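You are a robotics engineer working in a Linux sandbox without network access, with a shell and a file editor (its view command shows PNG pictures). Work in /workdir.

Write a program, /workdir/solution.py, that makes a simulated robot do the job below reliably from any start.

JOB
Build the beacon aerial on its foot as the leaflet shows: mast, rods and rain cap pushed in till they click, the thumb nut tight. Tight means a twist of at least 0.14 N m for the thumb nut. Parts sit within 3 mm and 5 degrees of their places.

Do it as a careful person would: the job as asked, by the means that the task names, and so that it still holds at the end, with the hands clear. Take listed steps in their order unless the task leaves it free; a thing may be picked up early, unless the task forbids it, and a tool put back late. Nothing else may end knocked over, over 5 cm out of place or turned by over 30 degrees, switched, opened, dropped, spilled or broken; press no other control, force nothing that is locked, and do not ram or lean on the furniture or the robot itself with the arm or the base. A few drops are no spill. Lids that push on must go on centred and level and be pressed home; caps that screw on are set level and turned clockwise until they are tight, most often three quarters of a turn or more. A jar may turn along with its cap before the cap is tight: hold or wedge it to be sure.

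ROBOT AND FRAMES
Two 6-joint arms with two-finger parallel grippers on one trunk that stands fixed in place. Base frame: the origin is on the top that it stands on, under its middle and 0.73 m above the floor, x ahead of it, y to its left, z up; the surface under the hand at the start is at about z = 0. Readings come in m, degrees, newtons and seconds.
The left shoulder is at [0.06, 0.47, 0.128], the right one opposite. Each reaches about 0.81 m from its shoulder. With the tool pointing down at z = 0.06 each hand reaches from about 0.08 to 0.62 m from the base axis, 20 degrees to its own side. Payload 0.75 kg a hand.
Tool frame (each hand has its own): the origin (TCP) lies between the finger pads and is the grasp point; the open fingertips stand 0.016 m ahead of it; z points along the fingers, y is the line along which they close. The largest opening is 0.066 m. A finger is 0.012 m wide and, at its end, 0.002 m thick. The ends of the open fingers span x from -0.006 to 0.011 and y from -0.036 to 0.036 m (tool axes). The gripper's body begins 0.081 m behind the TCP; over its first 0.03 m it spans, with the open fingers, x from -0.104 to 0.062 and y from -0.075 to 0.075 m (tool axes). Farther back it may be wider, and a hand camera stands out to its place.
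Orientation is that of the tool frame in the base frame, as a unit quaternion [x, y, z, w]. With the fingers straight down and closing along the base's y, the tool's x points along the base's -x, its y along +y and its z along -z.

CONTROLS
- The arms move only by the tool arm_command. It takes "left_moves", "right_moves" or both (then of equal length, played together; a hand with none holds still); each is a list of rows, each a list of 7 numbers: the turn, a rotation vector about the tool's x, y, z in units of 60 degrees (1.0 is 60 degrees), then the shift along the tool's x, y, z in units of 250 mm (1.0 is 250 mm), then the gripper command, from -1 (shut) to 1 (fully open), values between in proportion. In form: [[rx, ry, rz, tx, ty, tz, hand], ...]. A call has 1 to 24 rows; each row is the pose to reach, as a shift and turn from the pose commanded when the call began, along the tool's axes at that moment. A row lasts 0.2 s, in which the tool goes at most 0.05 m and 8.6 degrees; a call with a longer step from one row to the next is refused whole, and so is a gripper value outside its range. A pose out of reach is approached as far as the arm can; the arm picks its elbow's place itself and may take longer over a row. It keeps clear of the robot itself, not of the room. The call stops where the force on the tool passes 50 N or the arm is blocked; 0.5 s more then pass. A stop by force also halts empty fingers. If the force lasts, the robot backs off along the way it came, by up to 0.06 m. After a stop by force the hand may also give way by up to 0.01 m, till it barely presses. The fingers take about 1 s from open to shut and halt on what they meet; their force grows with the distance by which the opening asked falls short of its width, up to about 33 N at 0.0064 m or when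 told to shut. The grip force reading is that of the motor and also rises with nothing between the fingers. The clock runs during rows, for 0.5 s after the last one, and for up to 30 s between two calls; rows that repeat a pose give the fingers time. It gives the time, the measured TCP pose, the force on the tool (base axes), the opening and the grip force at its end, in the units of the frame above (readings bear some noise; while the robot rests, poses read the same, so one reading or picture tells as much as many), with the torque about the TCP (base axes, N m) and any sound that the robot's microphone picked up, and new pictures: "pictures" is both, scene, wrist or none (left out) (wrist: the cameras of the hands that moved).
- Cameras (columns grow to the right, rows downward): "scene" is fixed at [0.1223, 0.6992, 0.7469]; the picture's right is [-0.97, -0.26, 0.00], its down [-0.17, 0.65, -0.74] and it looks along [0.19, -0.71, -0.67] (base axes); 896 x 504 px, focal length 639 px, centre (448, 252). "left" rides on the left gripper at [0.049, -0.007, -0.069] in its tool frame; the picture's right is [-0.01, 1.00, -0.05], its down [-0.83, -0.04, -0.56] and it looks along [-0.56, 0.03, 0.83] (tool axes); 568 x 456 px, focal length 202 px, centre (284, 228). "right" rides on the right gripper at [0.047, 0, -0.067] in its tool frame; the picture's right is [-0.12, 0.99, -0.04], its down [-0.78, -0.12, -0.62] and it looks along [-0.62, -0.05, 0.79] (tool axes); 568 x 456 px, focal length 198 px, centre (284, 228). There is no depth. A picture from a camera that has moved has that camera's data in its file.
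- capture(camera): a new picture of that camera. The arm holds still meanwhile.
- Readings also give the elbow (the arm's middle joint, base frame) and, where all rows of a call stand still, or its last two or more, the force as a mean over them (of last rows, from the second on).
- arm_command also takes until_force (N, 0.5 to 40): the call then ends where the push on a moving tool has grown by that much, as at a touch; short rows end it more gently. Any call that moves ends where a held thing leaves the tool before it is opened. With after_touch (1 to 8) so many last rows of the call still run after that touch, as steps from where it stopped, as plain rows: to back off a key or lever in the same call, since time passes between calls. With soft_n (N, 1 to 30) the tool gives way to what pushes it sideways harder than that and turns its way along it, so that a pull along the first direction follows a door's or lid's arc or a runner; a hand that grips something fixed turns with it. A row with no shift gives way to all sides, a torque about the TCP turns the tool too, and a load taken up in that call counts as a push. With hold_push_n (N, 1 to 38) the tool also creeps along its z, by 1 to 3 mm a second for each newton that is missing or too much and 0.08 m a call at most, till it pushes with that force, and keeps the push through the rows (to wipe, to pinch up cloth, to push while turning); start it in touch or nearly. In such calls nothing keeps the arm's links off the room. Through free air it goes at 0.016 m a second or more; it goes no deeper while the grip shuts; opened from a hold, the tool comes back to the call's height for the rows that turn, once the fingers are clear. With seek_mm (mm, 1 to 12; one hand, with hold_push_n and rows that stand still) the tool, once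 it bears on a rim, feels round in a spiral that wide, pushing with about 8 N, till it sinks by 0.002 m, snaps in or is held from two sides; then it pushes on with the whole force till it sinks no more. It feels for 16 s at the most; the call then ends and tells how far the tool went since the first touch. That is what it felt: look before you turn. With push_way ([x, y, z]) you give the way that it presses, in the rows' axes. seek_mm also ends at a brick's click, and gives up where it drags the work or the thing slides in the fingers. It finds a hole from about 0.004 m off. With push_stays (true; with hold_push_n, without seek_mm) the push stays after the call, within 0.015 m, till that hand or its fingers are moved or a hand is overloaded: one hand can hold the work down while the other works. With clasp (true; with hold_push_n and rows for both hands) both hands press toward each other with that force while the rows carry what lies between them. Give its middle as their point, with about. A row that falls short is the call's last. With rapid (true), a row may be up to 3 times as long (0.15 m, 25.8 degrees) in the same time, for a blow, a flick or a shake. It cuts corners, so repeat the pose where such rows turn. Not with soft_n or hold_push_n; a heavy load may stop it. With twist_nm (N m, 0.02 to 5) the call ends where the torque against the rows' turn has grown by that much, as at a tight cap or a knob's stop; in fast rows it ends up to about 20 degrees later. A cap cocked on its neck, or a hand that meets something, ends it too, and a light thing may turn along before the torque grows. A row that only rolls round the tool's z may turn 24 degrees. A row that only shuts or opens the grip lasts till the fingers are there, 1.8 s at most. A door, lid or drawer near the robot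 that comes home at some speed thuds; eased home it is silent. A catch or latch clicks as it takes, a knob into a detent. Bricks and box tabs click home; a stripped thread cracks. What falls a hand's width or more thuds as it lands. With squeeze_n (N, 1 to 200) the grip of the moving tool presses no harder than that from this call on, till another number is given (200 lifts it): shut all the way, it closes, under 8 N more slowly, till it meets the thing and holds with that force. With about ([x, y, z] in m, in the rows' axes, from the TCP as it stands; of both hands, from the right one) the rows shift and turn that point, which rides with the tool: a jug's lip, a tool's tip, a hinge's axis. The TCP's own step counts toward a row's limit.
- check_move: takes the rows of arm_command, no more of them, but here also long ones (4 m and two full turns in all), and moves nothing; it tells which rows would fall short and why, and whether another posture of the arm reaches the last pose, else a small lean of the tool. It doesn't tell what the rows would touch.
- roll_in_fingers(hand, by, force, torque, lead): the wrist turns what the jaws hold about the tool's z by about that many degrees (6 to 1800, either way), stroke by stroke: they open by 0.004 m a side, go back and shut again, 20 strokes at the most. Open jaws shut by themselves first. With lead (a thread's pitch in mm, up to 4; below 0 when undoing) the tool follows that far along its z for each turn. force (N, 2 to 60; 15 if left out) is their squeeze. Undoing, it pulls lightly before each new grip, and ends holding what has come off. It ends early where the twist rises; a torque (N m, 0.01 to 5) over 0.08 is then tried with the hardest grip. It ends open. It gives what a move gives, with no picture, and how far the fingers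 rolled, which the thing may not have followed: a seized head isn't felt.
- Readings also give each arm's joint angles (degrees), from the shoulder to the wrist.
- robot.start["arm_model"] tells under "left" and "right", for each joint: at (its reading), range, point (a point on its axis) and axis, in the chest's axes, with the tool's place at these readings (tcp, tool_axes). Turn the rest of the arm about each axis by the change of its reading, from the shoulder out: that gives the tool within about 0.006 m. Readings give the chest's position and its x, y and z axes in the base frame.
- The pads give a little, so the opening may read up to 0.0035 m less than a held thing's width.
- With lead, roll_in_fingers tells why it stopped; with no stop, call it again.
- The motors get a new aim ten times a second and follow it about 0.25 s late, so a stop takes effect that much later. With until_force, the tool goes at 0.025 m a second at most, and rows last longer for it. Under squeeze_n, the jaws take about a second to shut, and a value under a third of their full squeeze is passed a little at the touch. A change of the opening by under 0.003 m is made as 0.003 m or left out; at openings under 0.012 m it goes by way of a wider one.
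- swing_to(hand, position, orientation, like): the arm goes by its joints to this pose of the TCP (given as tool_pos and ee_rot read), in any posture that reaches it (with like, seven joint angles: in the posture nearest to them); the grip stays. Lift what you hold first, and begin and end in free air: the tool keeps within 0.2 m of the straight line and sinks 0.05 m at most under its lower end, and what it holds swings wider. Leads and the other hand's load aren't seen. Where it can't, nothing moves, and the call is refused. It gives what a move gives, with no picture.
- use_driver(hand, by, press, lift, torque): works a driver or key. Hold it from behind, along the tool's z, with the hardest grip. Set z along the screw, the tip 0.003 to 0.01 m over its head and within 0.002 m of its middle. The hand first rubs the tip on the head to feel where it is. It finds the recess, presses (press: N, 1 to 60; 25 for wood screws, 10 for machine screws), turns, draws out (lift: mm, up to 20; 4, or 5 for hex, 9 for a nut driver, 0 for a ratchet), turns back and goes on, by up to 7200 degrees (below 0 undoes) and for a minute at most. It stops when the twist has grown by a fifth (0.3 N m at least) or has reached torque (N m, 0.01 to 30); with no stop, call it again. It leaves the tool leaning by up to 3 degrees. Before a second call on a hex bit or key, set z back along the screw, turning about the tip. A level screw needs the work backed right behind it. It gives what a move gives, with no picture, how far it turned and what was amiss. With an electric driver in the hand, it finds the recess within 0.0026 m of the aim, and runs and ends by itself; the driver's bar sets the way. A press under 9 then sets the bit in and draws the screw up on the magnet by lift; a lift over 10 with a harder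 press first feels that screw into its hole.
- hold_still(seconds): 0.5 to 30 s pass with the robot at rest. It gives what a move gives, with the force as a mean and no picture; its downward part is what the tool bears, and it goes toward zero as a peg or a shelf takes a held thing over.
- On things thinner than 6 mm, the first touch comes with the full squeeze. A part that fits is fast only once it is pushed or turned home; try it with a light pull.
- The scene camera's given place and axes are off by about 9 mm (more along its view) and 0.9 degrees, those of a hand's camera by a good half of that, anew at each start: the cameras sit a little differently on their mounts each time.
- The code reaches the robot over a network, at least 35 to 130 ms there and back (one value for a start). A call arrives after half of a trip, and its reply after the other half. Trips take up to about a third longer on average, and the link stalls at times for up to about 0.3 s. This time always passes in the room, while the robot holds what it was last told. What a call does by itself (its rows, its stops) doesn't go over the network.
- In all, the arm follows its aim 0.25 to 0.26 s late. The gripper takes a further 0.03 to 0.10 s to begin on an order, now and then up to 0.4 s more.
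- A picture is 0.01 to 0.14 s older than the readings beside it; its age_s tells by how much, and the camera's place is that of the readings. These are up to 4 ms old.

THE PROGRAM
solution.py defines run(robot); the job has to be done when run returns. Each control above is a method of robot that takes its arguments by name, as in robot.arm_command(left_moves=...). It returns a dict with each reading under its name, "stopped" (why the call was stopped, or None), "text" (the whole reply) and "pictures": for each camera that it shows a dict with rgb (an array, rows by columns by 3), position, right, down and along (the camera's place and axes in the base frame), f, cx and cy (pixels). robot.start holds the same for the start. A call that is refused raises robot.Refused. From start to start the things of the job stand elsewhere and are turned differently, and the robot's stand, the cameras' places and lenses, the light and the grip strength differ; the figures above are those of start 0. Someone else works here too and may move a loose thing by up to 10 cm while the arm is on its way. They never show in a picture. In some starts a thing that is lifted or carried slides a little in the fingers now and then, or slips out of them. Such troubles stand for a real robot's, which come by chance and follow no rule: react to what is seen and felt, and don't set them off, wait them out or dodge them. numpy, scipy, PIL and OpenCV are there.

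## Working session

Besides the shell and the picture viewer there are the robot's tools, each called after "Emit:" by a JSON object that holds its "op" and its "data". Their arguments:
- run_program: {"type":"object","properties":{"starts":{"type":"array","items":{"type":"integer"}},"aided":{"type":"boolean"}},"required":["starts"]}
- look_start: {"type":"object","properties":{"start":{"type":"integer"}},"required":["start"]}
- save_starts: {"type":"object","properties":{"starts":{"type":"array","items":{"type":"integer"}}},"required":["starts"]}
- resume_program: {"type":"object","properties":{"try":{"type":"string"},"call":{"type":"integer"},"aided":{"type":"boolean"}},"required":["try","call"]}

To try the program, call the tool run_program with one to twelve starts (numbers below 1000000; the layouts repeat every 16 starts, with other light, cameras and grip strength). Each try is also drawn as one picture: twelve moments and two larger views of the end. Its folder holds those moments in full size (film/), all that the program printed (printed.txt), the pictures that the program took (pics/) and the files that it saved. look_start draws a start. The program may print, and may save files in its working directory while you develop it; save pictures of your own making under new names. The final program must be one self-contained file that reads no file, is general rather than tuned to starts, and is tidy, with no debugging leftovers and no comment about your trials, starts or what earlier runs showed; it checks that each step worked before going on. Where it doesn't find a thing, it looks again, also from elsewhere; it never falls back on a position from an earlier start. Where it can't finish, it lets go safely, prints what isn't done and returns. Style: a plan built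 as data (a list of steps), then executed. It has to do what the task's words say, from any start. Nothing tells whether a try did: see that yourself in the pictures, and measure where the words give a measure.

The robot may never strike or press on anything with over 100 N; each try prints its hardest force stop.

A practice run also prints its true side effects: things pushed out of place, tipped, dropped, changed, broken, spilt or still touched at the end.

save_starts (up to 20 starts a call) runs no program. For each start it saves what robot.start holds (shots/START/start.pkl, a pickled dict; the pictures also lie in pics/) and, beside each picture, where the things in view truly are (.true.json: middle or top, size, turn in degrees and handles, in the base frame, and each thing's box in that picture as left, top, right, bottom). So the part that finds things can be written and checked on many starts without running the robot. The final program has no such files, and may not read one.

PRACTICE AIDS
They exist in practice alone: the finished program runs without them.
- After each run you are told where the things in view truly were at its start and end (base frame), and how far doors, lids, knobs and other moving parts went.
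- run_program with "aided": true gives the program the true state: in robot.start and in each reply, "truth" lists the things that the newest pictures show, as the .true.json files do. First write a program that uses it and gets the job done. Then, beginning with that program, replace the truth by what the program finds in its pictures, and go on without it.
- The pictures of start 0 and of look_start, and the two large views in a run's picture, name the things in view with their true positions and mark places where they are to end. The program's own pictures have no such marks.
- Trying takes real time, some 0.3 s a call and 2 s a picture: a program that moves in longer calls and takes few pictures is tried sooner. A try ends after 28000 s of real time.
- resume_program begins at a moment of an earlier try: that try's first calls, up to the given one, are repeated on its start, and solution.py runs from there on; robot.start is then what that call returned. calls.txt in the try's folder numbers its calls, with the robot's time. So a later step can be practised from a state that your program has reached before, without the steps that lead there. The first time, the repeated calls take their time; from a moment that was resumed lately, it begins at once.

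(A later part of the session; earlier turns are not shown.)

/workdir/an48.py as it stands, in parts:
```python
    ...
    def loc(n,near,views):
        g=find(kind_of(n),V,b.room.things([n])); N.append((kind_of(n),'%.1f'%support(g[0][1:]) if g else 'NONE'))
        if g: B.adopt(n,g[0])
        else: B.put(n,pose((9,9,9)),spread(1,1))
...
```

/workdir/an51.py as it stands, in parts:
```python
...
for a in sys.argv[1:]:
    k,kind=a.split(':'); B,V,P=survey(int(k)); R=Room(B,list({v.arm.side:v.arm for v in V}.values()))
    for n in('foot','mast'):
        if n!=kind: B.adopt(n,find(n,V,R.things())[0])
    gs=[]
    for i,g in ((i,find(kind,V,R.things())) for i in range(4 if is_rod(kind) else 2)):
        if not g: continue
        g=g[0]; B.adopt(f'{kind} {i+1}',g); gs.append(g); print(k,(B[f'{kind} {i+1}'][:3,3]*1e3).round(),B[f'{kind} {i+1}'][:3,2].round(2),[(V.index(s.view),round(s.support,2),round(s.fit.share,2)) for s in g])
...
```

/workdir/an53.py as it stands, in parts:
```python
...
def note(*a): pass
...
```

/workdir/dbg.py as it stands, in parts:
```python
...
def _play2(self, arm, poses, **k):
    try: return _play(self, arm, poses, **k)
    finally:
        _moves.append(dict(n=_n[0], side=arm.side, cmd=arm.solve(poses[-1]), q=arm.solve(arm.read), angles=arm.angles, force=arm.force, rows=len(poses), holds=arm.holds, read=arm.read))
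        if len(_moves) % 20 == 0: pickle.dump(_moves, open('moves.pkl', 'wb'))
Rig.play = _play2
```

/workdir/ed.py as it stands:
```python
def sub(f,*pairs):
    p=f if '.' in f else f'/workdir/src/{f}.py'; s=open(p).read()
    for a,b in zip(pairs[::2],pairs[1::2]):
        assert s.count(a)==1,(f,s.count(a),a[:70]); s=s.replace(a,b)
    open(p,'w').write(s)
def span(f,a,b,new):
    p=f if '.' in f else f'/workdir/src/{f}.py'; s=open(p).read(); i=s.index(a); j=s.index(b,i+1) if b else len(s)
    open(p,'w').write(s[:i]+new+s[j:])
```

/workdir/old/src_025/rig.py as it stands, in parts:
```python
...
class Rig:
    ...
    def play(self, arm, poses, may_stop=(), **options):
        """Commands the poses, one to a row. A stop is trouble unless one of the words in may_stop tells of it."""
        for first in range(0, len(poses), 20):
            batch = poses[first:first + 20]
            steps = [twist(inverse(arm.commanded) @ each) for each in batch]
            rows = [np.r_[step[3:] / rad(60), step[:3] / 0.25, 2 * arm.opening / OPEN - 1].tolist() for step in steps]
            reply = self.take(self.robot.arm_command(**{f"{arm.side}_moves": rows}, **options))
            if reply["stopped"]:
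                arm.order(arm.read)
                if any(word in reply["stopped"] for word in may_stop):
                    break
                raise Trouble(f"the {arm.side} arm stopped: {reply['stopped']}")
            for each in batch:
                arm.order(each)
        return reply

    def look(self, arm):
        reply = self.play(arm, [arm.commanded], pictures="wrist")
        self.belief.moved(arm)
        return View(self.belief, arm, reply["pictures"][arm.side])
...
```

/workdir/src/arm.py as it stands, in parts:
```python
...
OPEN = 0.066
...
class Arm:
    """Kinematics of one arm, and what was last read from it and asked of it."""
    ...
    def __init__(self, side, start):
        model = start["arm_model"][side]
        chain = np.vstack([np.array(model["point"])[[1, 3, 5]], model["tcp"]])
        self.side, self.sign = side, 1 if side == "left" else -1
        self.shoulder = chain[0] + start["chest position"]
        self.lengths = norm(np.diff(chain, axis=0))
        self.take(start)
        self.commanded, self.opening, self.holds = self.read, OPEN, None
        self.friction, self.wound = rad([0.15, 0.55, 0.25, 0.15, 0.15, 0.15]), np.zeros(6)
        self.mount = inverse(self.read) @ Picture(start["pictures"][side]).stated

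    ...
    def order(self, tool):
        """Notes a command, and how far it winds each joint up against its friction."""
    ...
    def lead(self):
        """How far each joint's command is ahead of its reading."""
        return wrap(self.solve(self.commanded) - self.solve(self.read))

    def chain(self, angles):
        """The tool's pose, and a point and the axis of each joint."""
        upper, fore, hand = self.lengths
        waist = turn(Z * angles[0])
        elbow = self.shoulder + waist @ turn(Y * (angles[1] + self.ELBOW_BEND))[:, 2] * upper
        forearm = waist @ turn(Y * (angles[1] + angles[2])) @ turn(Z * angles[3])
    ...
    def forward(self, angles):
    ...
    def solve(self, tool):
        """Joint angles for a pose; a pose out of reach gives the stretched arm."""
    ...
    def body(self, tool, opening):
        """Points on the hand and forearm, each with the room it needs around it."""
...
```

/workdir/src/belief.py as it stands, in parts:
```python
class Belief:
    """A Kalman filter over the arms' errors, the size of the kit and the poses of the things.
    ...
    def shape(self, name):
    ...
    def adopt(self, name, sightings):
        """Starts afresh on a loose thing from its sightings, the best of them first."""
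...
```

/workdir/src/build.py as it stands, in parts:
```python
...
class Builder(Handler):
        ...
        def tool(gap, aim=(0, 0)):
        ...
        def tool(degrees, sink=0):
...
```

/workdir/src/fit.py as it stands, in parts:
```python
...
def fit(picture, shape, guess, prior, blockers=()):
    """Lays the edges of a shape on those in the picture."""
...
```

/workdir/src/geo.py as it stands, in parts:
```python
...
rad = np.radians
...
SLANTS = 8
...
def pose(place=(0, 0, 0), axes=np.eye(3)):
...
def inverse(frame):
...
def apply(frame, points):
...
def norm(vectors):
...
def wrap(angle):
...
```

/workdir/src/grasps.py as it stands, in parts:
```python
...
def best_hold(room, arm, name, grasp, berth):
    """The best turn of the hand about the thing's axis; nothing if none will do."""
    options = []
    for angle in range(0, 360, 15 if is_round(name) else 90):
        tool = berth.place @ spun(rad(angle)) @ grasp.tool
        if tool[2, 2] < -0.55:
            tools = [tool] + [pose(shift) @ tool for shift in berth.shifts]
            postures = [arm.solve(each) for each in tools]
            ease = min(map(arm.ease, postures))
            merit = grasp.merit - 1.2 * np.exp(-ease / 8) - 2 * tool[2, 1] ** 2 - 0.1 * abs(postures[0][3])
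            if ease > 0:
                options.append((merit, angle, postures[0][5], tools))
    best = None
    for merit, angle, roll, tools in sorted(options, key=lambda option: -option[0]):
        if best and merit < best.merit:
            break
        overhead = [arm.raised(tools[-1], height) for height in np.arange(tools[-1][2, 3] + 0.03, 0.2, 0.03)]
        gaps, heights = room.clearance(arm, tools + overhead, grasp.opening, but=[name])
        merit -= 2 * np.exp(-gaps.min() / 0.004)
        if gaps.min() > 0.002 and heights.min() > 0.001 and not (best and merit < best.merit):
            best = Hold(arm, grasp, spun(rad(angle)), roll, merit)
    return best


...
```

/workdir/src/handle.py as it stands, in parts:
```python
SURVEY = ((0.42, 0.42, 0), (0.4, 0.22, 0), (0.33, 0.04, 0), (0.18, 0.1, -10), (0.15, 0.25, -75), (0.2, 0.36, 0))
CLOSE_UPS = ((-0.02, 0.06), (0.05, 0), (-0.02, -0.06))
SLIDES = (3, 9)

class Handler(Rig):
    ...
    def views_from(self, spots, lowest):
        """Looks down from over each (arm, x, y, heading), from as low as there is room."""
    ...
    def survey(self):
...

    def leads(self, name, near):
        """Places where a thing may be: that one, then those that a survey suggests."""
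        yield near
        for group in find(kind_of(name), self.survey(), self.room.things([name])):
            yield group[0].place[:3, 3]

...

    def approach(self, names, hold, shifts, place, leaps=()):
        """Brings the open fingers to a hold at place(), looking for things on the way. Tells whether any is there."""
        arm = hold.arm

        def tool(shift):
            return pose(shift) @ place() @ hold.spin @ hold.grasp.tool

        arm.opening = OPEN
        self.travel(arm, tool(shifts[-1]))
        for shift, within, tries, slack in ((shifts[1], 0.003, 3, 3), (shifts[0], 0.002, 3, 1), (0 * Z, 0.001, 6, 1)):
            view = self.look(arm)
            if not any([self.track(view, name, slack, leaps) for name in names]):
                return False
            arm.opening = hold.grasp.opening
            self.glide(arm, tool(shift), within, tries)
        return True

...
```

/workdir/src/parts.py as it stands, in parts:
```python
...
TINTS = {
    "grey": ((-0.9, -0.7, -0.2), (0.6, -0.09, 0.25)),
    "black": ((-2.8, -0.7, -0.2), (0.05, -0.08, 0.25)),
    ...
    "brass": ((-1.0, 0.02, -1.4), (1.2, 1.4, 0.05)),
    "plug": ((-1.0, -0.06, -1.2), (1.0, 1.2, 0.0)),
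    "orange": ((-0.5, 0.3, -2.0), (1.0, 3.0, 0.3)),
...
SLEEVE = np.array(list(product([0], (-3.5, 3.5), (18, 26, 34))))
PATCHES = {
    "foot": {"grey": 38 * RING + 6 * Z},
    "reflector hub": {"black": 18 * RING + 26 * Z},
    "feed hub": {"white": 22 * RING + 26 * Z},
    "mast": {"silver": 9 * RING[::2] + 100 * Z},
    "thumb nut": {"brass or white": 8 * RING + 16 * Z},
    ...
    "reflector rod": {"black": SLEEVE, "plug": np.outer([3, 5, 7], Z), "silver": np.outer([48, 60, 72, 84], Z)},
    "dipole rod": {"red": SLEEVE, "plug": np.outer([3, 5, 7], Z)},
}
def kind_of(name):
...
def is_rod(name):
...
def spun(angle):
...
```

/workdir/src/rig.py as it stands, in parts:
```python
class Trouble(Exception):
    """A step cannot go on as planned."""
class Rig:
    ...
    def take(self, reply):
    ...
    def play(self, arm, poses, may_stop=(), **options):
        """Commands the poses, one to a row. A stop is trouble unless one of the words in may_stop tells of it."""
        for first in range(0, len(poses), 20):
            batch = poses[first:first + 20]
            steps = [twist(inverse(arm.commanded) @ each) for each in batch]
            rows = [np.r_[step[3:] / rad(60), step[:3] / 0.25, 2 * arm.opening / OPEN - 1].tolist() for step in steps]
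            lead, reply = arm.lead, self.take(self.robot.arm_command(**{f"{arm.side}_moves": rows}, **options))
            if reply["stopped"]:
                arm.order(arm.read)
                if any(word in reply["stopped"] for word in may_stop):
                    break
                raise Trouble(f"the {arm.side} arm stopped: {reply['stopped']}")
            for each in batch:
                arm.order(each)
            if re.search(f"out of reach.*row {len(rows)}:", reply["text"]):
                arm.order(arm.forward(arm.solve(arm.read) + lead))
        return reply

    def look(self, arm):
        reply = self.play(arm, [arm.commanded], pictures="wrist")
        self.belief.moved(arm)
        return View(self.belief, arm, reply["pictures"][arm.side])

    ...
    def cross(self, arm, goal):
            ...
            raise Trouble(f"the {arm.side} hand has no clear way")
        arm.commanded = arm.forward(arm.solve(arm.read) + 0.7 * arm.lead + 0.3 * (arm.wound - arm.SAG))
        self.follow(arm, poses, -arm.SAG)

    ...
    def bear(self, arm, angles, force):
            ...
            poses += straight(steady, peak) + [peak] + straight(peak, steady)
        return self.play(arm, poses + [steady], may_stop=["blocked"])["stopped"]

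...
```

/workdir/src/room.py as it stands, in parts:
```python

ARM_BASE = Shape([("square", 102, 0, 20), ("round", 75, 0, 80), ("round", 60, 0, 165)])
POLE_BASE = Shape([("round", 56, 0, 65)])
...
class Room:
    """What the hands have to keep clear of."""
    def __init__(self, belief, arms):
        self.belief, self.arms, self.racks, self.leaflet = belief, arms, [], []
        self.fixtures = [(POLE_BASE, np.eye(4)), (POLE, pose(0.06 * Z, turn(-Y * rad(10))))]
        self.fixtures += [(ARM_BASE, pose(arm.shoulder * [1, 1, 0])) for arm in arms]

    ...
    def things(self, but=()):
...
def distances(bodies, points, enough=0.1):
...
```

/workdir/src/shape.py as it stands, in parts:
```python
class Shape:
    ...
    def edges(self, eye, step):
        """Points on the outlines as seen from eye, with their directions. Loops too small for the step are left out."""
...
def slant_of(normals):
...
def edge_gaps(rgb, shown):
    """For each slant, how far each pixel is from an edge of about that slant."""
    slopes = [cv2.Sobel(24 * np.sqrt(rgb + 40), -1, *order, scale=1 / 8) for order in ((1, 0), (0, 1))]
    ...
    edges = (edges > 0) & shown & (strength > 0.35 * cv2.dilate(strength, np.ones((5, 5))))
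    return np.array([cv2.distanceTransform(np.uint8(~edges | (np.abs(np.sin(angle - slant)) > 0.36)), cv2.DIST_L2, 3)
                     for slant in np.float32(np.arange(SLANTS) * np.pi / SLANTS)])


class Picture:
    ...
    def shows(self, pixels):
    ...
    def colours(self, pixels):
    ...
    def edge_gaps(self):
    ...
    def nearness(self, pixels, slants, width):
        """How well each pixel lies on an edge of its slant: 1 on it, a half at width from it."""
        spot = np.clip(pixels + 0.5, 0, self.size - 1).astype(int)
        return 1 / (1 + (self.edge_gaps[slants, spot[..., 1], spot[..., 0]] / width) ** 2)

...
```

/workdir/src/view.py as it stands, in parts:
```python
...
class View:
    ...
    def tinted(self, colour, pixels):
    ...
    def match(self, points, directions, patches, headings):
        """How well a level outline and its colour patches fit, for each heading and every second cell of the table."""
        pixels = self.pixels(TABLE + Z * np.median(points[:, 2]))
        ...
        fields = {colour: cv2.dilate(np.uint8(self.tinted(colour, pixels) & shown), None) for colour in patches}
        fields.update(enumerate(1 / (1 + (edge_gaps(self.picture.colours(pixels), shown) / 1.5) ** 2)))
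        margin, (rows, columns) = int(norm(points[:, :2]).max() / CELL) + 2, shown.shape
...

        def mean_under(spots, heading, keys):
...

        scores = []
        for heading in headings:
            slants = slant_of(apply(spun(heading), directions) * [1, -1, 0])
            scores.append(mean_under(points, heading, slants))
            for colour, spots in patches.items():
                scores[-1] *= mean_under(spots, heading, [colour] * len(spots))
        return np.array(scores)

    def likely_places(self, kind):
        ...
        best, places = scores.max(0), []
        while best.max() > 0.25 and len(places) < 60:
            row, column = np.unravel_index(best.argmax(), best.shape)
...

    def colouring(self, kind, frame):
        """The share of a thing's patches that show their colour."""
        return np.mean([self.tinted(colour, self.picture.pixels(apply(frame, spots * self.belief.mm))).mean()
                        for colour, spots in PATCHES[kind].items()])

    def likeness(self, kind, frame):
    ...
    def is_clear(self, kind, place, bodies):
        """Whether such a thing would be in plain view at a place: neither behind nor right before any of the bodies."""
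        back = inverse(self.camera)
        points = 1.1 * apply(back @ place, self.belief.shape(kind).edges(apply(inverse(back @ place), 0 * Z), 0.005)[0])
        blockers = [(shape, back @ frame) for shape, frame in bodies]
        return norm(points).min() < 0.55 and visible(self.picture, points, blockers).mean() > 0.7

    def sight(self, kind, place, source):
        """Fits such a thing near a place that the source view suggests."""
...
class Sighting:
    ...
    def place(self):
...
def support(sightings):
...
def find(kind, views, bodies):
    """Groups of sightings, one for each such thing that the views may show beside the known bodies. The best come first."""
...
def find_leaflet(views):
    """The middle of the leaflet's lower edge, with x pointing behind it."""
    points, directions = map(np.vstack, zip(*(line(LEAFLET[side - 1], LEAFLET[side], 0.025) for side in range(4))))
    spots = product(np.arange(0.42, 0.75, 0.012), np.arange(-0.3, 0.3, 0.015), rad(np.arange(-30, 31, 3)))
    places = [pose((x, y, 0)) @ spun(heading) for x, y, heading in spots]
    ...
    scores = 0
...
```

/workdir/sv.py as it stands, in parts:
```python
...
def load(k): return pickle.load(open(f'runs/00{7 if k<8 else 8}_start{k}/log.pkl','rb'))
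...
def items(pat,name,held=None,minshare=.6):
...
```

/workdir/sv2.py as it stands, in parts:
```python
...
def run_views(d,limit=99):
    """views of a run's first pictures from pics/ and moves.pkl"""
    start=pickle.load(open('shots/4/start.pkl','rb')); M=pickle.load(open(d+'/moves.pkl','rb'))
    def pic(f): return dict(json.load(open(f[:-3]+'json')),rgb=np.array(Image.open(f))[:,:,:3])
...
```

```bash
cd /workdir && cat > an54.py <<'EOF'
exec(open('sv.py').read())
from collections import Counter
D=pickle.load(open('runs/029_start4/chk.pkl','rb')); start=pickle.load(open('shots/4/start.pkl','rb')); arms=[Arm(s,start) for s in('left','right')]; R=arms[1]; room=Room(Belief(arms),arms)
if len(sys.argv)<2:
  for t,c in Counter(re.sub(r'\d+\.\d+','#',t)[:200] for _,_,t in D).most_common(7): print(c,repr(t))
S=[]
for T,o,t in D:
    rows=re.findall(r'row (\d+):',t)
    if 'REF' in t or (rows and rows[0]!='5') or (rows and 'body' not in t): continue
    pts,rm=R.body(T,o); own=norm((T[:3,3]-R.shoulder)[:2])<.25; g=distances(room.fixtures,pts,.2)-rm
    S.append((own,o>.05,bool(rows),g.min()*1e3,T,o,inverse(T)@np.r_[pts[g.argmin()],1]))
for own,op in product((1,0),(1,0)):
    s=np.array([x[2:4] for x in S if x[0]==own and x[1]==op]); e=[-99,-10,-5,0,5,10,15,20,25,30,40,50,200]; print('own' if own else 'pole',op,*['%d:%d/%d'%(a,s[m,0].sum(),m.sum()) for a,b in zip(e,e[1:]) for m in [(s[:,1]>=a)&(s[:,1]<b)]])
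EOF
python3 an54.py
```

```text
1124 'every row is in reach'
163 "right hand would fall short: row 5 (row 5: the arm would meet the robot's body; short by # m and # degrees; no clear posture reaches the last pose from here)"
143 'right hand would fall short: row 4, 5 (row 4: joint 6 at its end (1 is at the shoulder); short by # m and # degrees; another posture of the arm reaches the last pose)'
36 "right hand would fall short: row 5 (row 5: the arm would meet the robot's body; short by # m and # degrees; no clear posture reaches the last pose from here; it does with the tool turned by [-#, #, -#"
26 'right hand would fall short: row 3, 4, 5 (row 3: joint 6 at its end (1 is at the shoulder); short by # m and # degrees; another posture of the arm reaches the last pose)'
25 "right hand would fall short: row 5 (row 5: the arm would meet the robot's body; short by # m and # degrees; no clear posture reaches the last pose from here; it does with the tool turned by [-#, #, #]"
19 'right hand would fall short: row 4, 5 (row 4: joint 6 at its end (1 is at the shoulder); short by # m and # degrees; no clear posture reaches the last pose from here; it does with the tool turned by ['
own 1 -99:82/95 -10:18/20 -5:16/23 0:16/28 5:11/34 10:12/28 15:3/25 20:1/28 25:0/34 30:1/55 40:0/71 50:0/280
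own 0 -99:27/32 -10:14/17 -5:6/14 0:6/10 5:0/10 10:0/11 15:3/17 20:0/16 25:0/12 30:1/22 40:0/30 50:0/117
pole 1 -99:31/46 -10:1/9 -5:0/7 0:0/8 5:0/18 10:0/14 15:0/9 20:0/10 25:0/6 30:0/23 40:0/19 50:0/63
pole 0 -99:13/30 -10:0/4 -5:0/3 0:0/8 5:0/5 10:0/3 15:0/6 20:0/8 25:0/7 30:0/7 40:0/12 50:0/32
```

```bash
cd /workdir && cat >> an54.py <<'EOF'
from scipy.optimize import differential_evolution as de
O=[x for x in S if x[0] and x[3]<45]; y=np.array([x[2] for x in O]); P=np.array([R.body(x[4],x[5])[0][:-12] for x in O])-R.shoulder*[1,1,0]; rm=R.body(O[0][4],.06)[1][:-12]*1e3
idx=np.argsort(norm(P[...,:2]),1)[:,:150]; P=np.take_along_axis(P,idx[...,None],1)*1e3; rm=rm[idx]; sq=np.abs(P[...,:2]).max(-1); ro=norm(P[...,:2]); z=P[...,2]
def gap(p): return (np.minimum(np.minimum(np.maximum(sq-p[0],z-p[1]),np.maximum(ro-p[2],z-p[3])),np.maximum(ro-p[4],z-p[5]))-rm).min(1)
def cost(p): g=gap(p); return np.minimum(np.logaddexp(0,np.where(y,g,-g)/2),5).sum()
r=de(cost,[(90,130),(10,90),(60,130),(30,160),(30,100),(100,400)],seed=0,maxiter=40,polish=False); g=gap(r.x); print(r.x.round(),'missed',np.sort(g[y&(g>0)]).round(),'false',np.sort(g[~y&(g<0)]).round())
EOF
python3 an54.py q | tail -3
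```

```text
pole 1 -99:31/46 -10:1/9 -5:0/7 0:0/8 5:0/18 10:0/14 15:0/9 20:0/10 25:0/6 30:0/23 40:0/19 50:0/63
pole 0 -99:13/30 -10:0/4 -5:0/3 0:0/8 5:0/5 10:0/3 15:0/6 20:0/8 25:0/7 30:0/7 40:0/12 50:0/32
[ 90.  11. 108.  83.  30. 155.] missed [ 1.  1.  1.  2.  2.  3.  3.  3.  3.  4.  4.  6.  7.  7. 10. 13.] false [-23. -19.  -7.  -6.  -4.  -4.  -3.  -3.  -2.  -2.  -2.  -1.  -1.  -1.  -0.  -0.  -0.]
```

```bash
cd /workdir && python3 - <<'EOF'
from ed import *
sub('shape','''    """For each slant, how far each pixel is from an edge of about that slant."""''','''    """For each slant, how far each pixel is from an edge of about that slant, in quarters of a pixel."""''',
'''    return np.array([cv2.distanceTransform(np.uint8(~edges | (np.abs(np.sin(angle - slant)) > 0.36)), cv2.DIST_L2, 3)
                     for slant in np.float32(np.arange(SLANTS) * np.pi / SLANTS)])
''','''    others = (~edges | (np.abs(np.sin(angle - slant)) > 0.36) for slant in np.float32(np.arange(SLANTS) * np.pi / SLANTS))
    return np.array([cv2.convertScaleAbs(cv2.distanceTransform(np.uint8(each), cv2.DIST_L2, 3), alpha=4) for each in others])


def nearness(gaps, width):
    """1 on an edge, a half at width pixels from it."""
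    return 1 / (1 + (gaps / np.float32(4 * width)) ** 2)
''','''        """How well each pixel lies on an edge of its slant: 1 on it, a half at width from it."""''','''        """How well each pixel lies on an edge of its slant."""''',
'return 1 / (1 + (self.edge_gaps[slants, spot[..., 1], spot[..., 0]] / width) ** 2)','return nearness(self.edge_gaps[slants, spot[..., 1], spot[..., 0]], width)')
sub('view','enumerate(1 / (1 + (edge_gaps(self.picture.colours(pixels), shown) / 1.5) ** 2))','enumerate(nearness(edge_gaps(self.picture.colours(pixels), shown), 1.5))',
'''        scores = []
        for heading in headings:
            slants = slant_of(apply(spun(heading), directions) * [1, -1, 0])
            scores.append(mean_under(points, heading, slants))
            for colour, spots in patches.items():
                scores[-1] *= mean_under(spots, heading, [colour] * len(spots))
        return np.array(scores)
''','''        def scores(heading):
            fits = [mean_under(spots, heading, [colour] * len(spots)) for colour, spots in patches.items()]
            return mean_under(points, heading, slant_of(apply(spun(heading), directions) * [1, -1, 0])) * np.prod(fits, 0)

        return np.array([np.uint8(100 * scores(heading)) for heading in headings])
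''','"""How well a level outline and its colour patches fit, for each heading and every second cell of the table."""','"""How well (%) a level outline and its colour patches fit, for each heading and every second cell of the table."""','best.max() > 0.25','best.max() > 25')
span('view','    spots = product(np.arange(0.42','','''    shifts = np.array(list(product(np.arange(0.42, 0.75, 0.012), np.arange(-0.3, 0.3, 0.015), [0])))
    headings = rad(np.arange(-30, 31, 3))

    def score(view, heading):
        pixels, onward = (view.pixels(apply(spun(heading), points + step * directions) + shifts[:, None]) for step in (0, 0.01))
        fits = view.picture.nearness(pixels, slant_of((onward - pixels)[..., ::-1] * [1, -1]), 3)
        return np.where(view.picture.shows(pixels), fits, 0.25).sum(1)

    scores = np.array([sum(score(view, heading) for view in views) for heading in headings])
    turned, shifted = np.unravel_index(scores.argmax(), scores.shape)
    return pose(shifts[shifted]) @ spun(headings[turned])
''')
s=open('src/parts.py').read().replace(', 0.25)),',', 0.33)),').replace('"plug": ((-1.0, -0.06, -1.2), (1.0, 1.2, 0.0))','"plug": ((-1.0, -0.12, -1.2), (1.2, 1.2, 0.06))').replace('"red": SLEEVE, "plug"','"red": SLEEVE, "plug or white"'); open('src/parts.py','w').write(s)
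sub('room','("round", 75, 0, 80)','("round", 110, 0, 88)','''        self.belief, self.arms, self.racks, self.leaflet = belief, arms, [], []
''','''        self.belief, self.arms, self.racks, self.leaflet = belief, arms, [], []
''')
sub('arm','self.commanded, self.opening, self.holds = self.read, OPEN, None','self.commanded, self.opening, self.holds, self.balks = self.read, OPEN, None, []',
'''        return wrap(self.solve(self.commanded) - self.solve(self.read))
''','''        return wrap(self.solve(self.commanded) - self.solve(self.read))

    def balks_near(self, tools):
        """How often the arm has been stopped near any of the poses."""
        return sum(any(norm((tool - balk)[:3, 3]) < 0.04 and np.trace(tool[:3, :3].T @ balk[:3, :3]) > 2.7 for tool in tools)
                   for balk in self.balks)
''')
sub('grasps','merit -= 2 * np.exp(-gaps.min() / 0.004)','merit -= 2 * np.exp(-gaps.min() / 0.004) + 2 * arm.balks_near(tools + overhead)')
span('rig','            lead, reply = arm.lead','    def look(','''            reply = self.take(self.robot.arm_command(**{f"{arm.side}_moves": rows}, **options))
            reason = reply["stopped"] or "out of reach" in reply["text"] and "it could not reach"
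            if reason:
                arm.order(arm.read if reply["stopped"] else arm.forward(arm.solve(arm.read) - arm.SAG))
                if any(word in reason for word in may_stop):
                    break
                arm.balks.append(arm.read)
                raise Trouble(f"the {arm.side} arm stopped: {reason}")
            for each in batch:
                arm.order(each)
        return reply

''')
sub('rig','0.7 * arm.lead + 0.3','0.7 * np.clip(arm.lead, -0.04, 0.04) + 0.3','may_stop=["blocked"])','may_stop=["blocked", "reach"])')
span('handle','    def leads(','    def approach(','''    def close_ups(self, name, place):
        """Three views of a place. The hand stays high unless it is known where the tall mast is."""
        arm, ahead = self.arms[int(place[1] < 0)], -0.08 if name == "mast" else 0.02
        spots = [(arm, *(place + apply(spun(rad(heading)), ahead * X))[:2], heading) for heading in (-45, 0, 45)]
        return self.views_from(spots, 0.14 if "mast" in self.belief.things and name != "mast" else 0.2)

    def locate(self, name, near, views=()):
        """Finds a thing. While in doubt, it looks closer at the best lead or near a place, then all over the table."""
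        views, visited = list(views), []
        for attempt in range(7):
            groups = find(kind_of(name), views, self.room.things([name]))
            if groups and support(groups[0]) > (0.25 if attempt else 0.45):
                note("LOCATED" if attempt else "  found", name, groups[0][0].place[:3, 3] * 1e3, "%.2f" % support(groups[0]), attempt)  # dev
                return self.belief.adopt(name, groups[0])
            leads = [apply(group[0].place, 0.05 * Z) for group in groups if support(group) > 0] + [near]
            leads = [lead for lead in leads if all(norm((lead - place)[:2]) > 0.03 for place in visited)]
            if attempt == 2:
                views += self.survey()
            elif leads and attempt < 6:
                visited.append(leads[0])
                views += self.close_ups(name, leads[0])
        raise Trouble(f"the {name} is nowhere to be seen")

''')
sub('handle','CLOSE_UPS = ((-0.02, 0.06), (0.05, 0), (-0.02, -0.06))\n','')
sub('an48.py','support(g[0][1:])','support(g[0])')
EOF
(python3 - <<'EOF' > /tmp/a.txt 2>&1 &
import resource,sys
sys.argv=['x']+['runs/028_start%d'%k for k in(5,22,23,24,41,27,29,30,18,31,60)]; exec(open('/workdir/an48.py').read()); print(resource.getrusage(0).ru_maxrss/1024)
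EOF
python3 an23.py 5 6 8 9 10 13 14 > /tmp/b.txt 2>&1; wait); sleep 200; cat /tmp/a.txt; cut -c1-330 /tmp/b.txt
```

```text
Still running in the background as job /tmp/bash_jobs.1000/8e5b27b3896d (pid 18684).
```

```bash
cd /workdir && sed 's/runs.028_start//; s/foo ... //' /tmp/a.txt; grep -o "^[0-9]* \[[^]]*\]\|| [a-z 0-9]*FAIL\|ROUTE-[0-9]*\|[LR]f\?-\?[0-9]*/r[0-9]* [3-9]\.[0-9]\|Error.*" /tmp/b.txt | tr '\n' ' '
```

```text
5 err 2 6 5 8 3 4 4 5 6 1 4 0 2 sup   maa 1.3  rer 0.3 0.2 0.1 0.1  dir 0.9 0.8 0.7 0.4  reh 1.4  feh 0.8  thn 1.2  rac 2.5 38s
22 err 2 8 6 6 6 3 4 3 38 24 4 5 5 sup   maa 0.4  rer 0.9 0.8 0.6 0.3  dir 0.9 0.4 0.4 0.4  reh 1.7  feh 1.2  thn 1.2  rac 2.0 39s
23 err 99 4 3 4 4 3 3 3 1 4 3 3 3 sup   maa NONE  rer 1.4 0.8 0.5 0.4  dir 1.4 1.3 1.0 0.7  reh 1.6  feh 1.4  thn 1.8  rac 3.1 38s
24 err 4 8 7 6 7 6 7 6 8 1 7 5 7 sup   maa 1.4  rer 1.4 1.0 0.8 0.7  dir 0.2 0.3 0.2 0.1  reh 1.0  feh 1.2  thn 0.2  rac 3.3 36s
41 err 99 4 3 5 4 48 10 8 40 9 6 7 7 sup   maa NONE  rer 0.9 0.6 1.2 0.6  dir 0.3 0.2 0.2 -0.1  reh 0.9  feh 0.8  thn 1.2  rac 1.6 39s
27 err 4 6 6 5 6 3 4 3 5 5 6 5 4 sup   maa 0.6  rer 0.9 0.5 0.3 0.3  dir 1.4 1.4 1.4 0.7  reh 2.3  feh 1.5  thn 1.0  rac 2.0 36s
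29 err 5 10 17 9 9 8 11 9 10 3 5 6 19 sup   maa 0.8  rer 1.3 1.3 1.2 1.3  dir 1.0 1.0 0.5 0.1  reh 2.6  feh 1.4  thn 1.6  rac 2.5 39s
30 err 5 35 7 7 8 4 3 4 5 6 6 6 6 sup   maa 1.2  rer 0.9 0.9 0.9 0.2  dir 1.7 1.5 1.2 1.1  reh 2.8  feh 0.8  thn 1.0  rac 2.7 36s
18 err 5 6 6 6 7 72 75 96 99 6 4 6 5 sup   maa 0.2  rer 1.3 1.3 1.0 0.7  dir 0.2 0.5 0.5 0.5  reh 0.9  feh 0.8  thn 0.9  rac 1.8 37s
31 err 3 3 2 2 2 3 2 37 75 2 1 2 2 sup   maa 0.4  rer 0.9 0.8 0.6 0.5  dir 0.4 0.7 0.0 0.3  reh 1.5  feh 0.8  thn 1.3  rac 0.9 36s
60 err 7 2 3 3 3 6 42 82 99 4 2 4 6 sup   maa 0.3  rer 0.8 0.5 0.4 0.4  dir -0.0 0.0 0.2 -0.2  reh 2.2  feh 0.6  thn 1.3  rac 1.4 37s
646.28125
5 ['mast', 'thumb nut', 'rain cap'] 6 ['rain cap'] ROUTE-0 8 ['mast'] ROUTE-6 9 ['thumb nut', 'rain cap'] R2/r45 3.1 10 ['mast', 'dipole rod 1', 'dipole rod 2', 'rain cap'] 13 [] 14 [] ROUTE-2 ROUTE-12 
```

```bash
cd /workdir && python3 - <<'EOF'
from ed import *
sub('an51.py',"B,V,P=survey(int(k));","B,V,P=survey(int(k)%16); B,V=run_views(sorted(glob.glob('runs/*_start'+k))[-1],12) if int(k)>15 else (B,V);","for n in('foot','mast'):","for n in('foot',):","        if not g: continue","        if not g: print([(i,[(s.place[:2,3]*1e3).round() for s in v.seen[kind]],[round(s.support,2) for s in v.seen[kind]]) for i,v in enumerate(V)][6:]) if i==0 else 0; continue","    ims=[]","    if not gs: gs=[[v.sight(kind,P[kind],v) for v in V if v.is_clear(kind,P[kind],[])]]; print([(V.index(s.view),s.fit.share,s.support) for s in gs[0]])\n    ims=[]","range(4 if is_rod(kind) else 2)","range(4 if is_rod(kind) else 1)")
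EOF
rm -f v/a.png; python3 an51.py "22:dipole rod" "23:mast" "22:mast" | sed 's/np.float64//g;s/array//g'
```

```text
22 [ 102. -323.   21.] [0.94 0.35 0.  ] [(11, (0.43), (0.86)), (10, (0.41), (0.84)), (9, (0.08), (0.81))]
22 [  89. -287.   19.] [0.94 0.35 0.01] [(10, (0.41), (0.84)), (11, (-0.01), (0.72))]
22 [  76. -252.   22.] [ 0.93  0.36 -0.02] [(10, (0.41), (0.84))]
22 [  89. -287.   19.] [0.94 0.35 0.01] [(10, (0.41), (0.84))]
true [  73. -252.   23.] [0.93 0.36 0.  ]
true [  86. -288.   23.] [0.93 0.36 0.  ]
true [ 100. -324.   23.] [0.93 0.36 0.  ]
true [ 113. -360.   23.] [0.93 0.36 0.  ]
[(6, [([ 444., -270.]), ([565., -11.]), ([568.,  -3.])], [(-0.0), -0.1, -0.1]), (7, [([ 445., -269.]), ([691., -91.]), ([699., -68.])], [(-0.02), -0.1, -0.1]), (8, [([699., -95.]), ([711., -25.]), ([706., -56.])], [-0.1, -0.1, -0.1]), (9, [([690., -85.]), ([704., -51.]), ([554., -82.])], [-0.1, -0.1, -0.1]), (10, [([541., 126.]), ([540., 113.]), ([300., -77.])], [-0.1, -0.1, -0.1]), (11, [([ 446., -271.]), ([ 476., -265.]), ([ 233., -320.])], [(-0.01), -0.1, -0.1])]
true [ 440. -270.    7.] [0. 0. 1.]
[(2, (0.6470588235294118), (-0.05294117647058827)), (6, (0.845360824742268), (-0.004639175257731942)), (7, (0.8411214953271028), (-0.008878504672897192)), (11, (0.8433734939759037), (-0.0066265060240964235))]
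22 [ 296. -249.    0.] [ 0. -0.  1.] [(10, (0.41), (0.96))]
true [ 291. -248.    8.] [0. 0. 1.]
```

View /workdir/v/a.png

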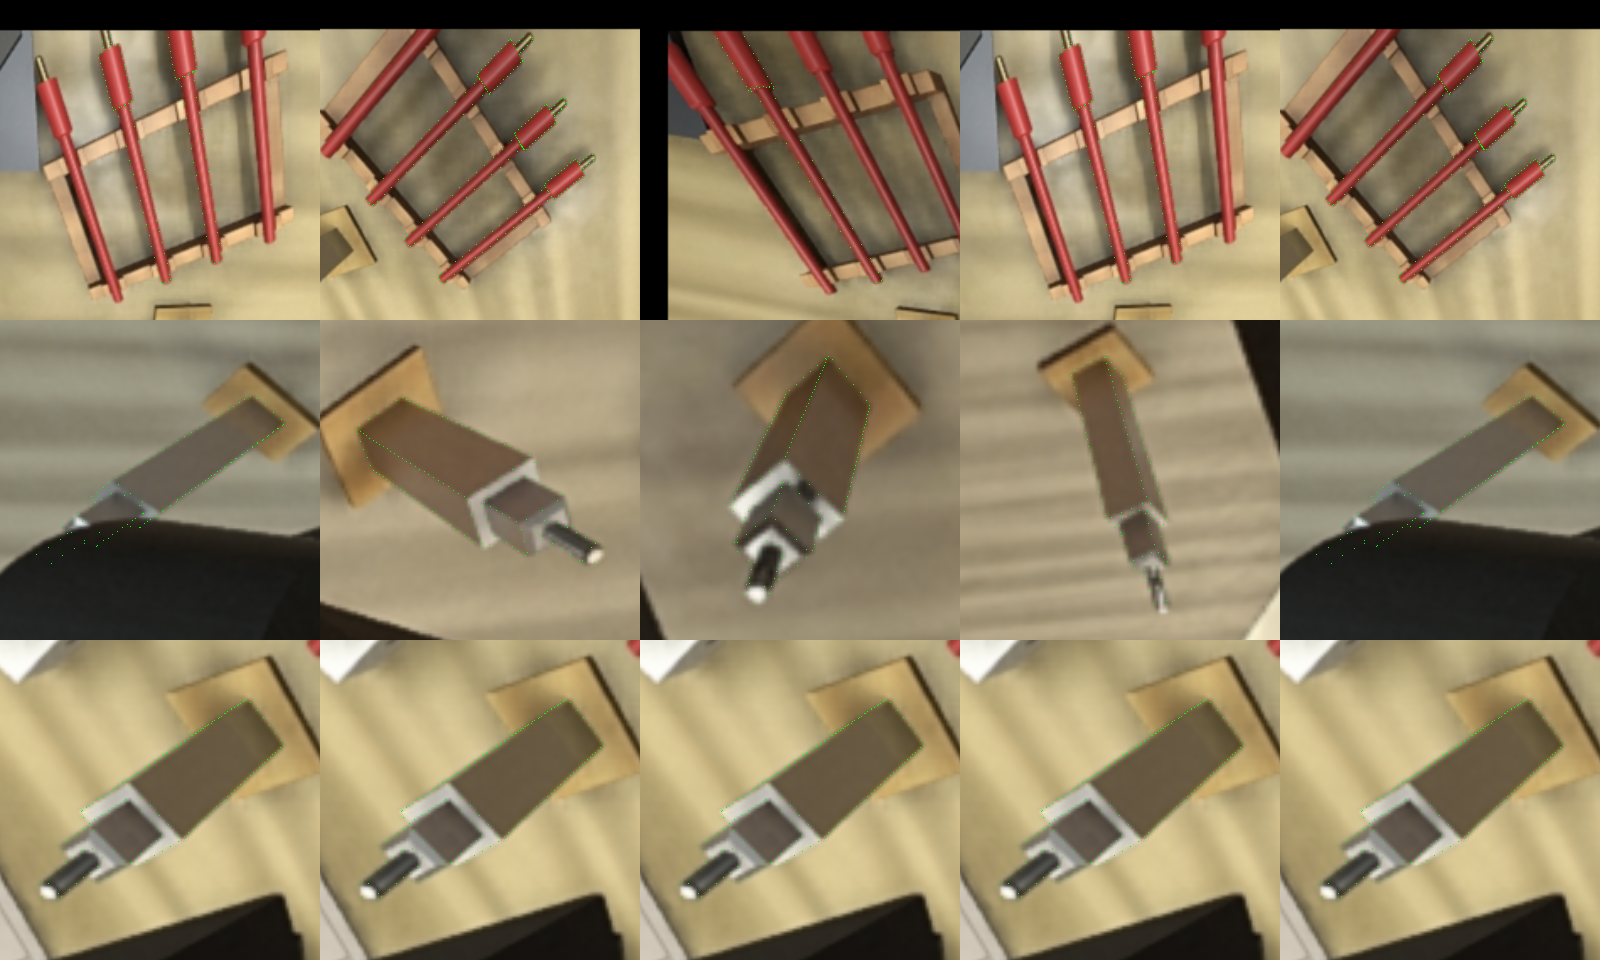

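```bash
cd /workdir && python3 - <<'EOF'
from ed import *
sub('view','''        """The share of a thing's patches that show their colour."""
        return np.mean([self.tinted(colour, self.picture.pixels(apply(frame, spots * self.belief.mm))).mean()
                        for colour, spots in PATCHES[kind].items()])
''','''        """The share of a thing's patches that show their colour. The mast hides half of its own."""
        shares = [self.tinted(colour, self.picture.pixels(apply(frame, spots * self.belief.mm))).mean()
                  for colour, spots in PATCHES[kind].items()]
        return min(np.mean(shares) * (2 if kind == "mast" else 1), 1)
''','''        points = 1.1 * apply(back @ place, self.belief.shape(kind).edges(apply(inverse(back @ place), 0 * Z), 0.005)[0])
''','''        points = 1.1 * apply(back @ place, self.belief.shape(kind).edges(X, 0.005)[0] * [0.4, 0.4, 1])
''')
sub('dbg.py',"if len(_moves) % 20 == 0:","if len(_moves) % 20 == 0 or len(_moves) < 90:")
EOF
cat > /tmp/m.py <<'EOF'
import resource,sys
exec(open('/workdir/sv2.py').read()); exec(''.join(open(f'src/{n}.py').read() for n in('rig','handle','build')))
def note(*a): pass
m=lambda t:print(t,resource.getrusage(0).ru_maxrss//1024,end=' ')
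m('imp'); B,V=run_views('runs/028_start22',12); m('views'); find_leaflet(V); m('leaf'); find('foot',V,[]); m('foot'); find('dipole rod',V,[]); m('rod')
EOF
python3 /tmp/m.py & python3 an48.py runs/028_start{22,23,29} | sed 's/runs.028_start//; s/foo ... //'; wait; python3 mk.py d1.py
```

```text
imp 106 views 160 leaf 192 foot 243 rod 243 22 err 2 11 10 9 8 3 4 3 6 24 3 5 5 sup   maa 0.4  rer 0.9 0.8 0.6 0.3  dir 0.9 0.4 0.3 0.2  reh 1.7  feh 1.4  thn 1.3  rac 2.5 36s
23 err 4 4 4 4 4 3 4 3 2 4 4 3 4 sup   maa 1.0  rer 1.3 1.0 0.5 0.5  dir 1.5 1.3 1.1 0.7  reh 1.9  feh 1.5  thn 1.7  rac 3.1 36s
29 err 5 10 17 9 9 8 11 9 10 3 5 6 19 sup   maa 1.0  rer 1.3 1.3 1.2 1.3  dir 1.0 1.0 0.5 0.1  reh 2.6  feh 1.4  thn 1.6  rac 2.5 38s
1787 lines
```

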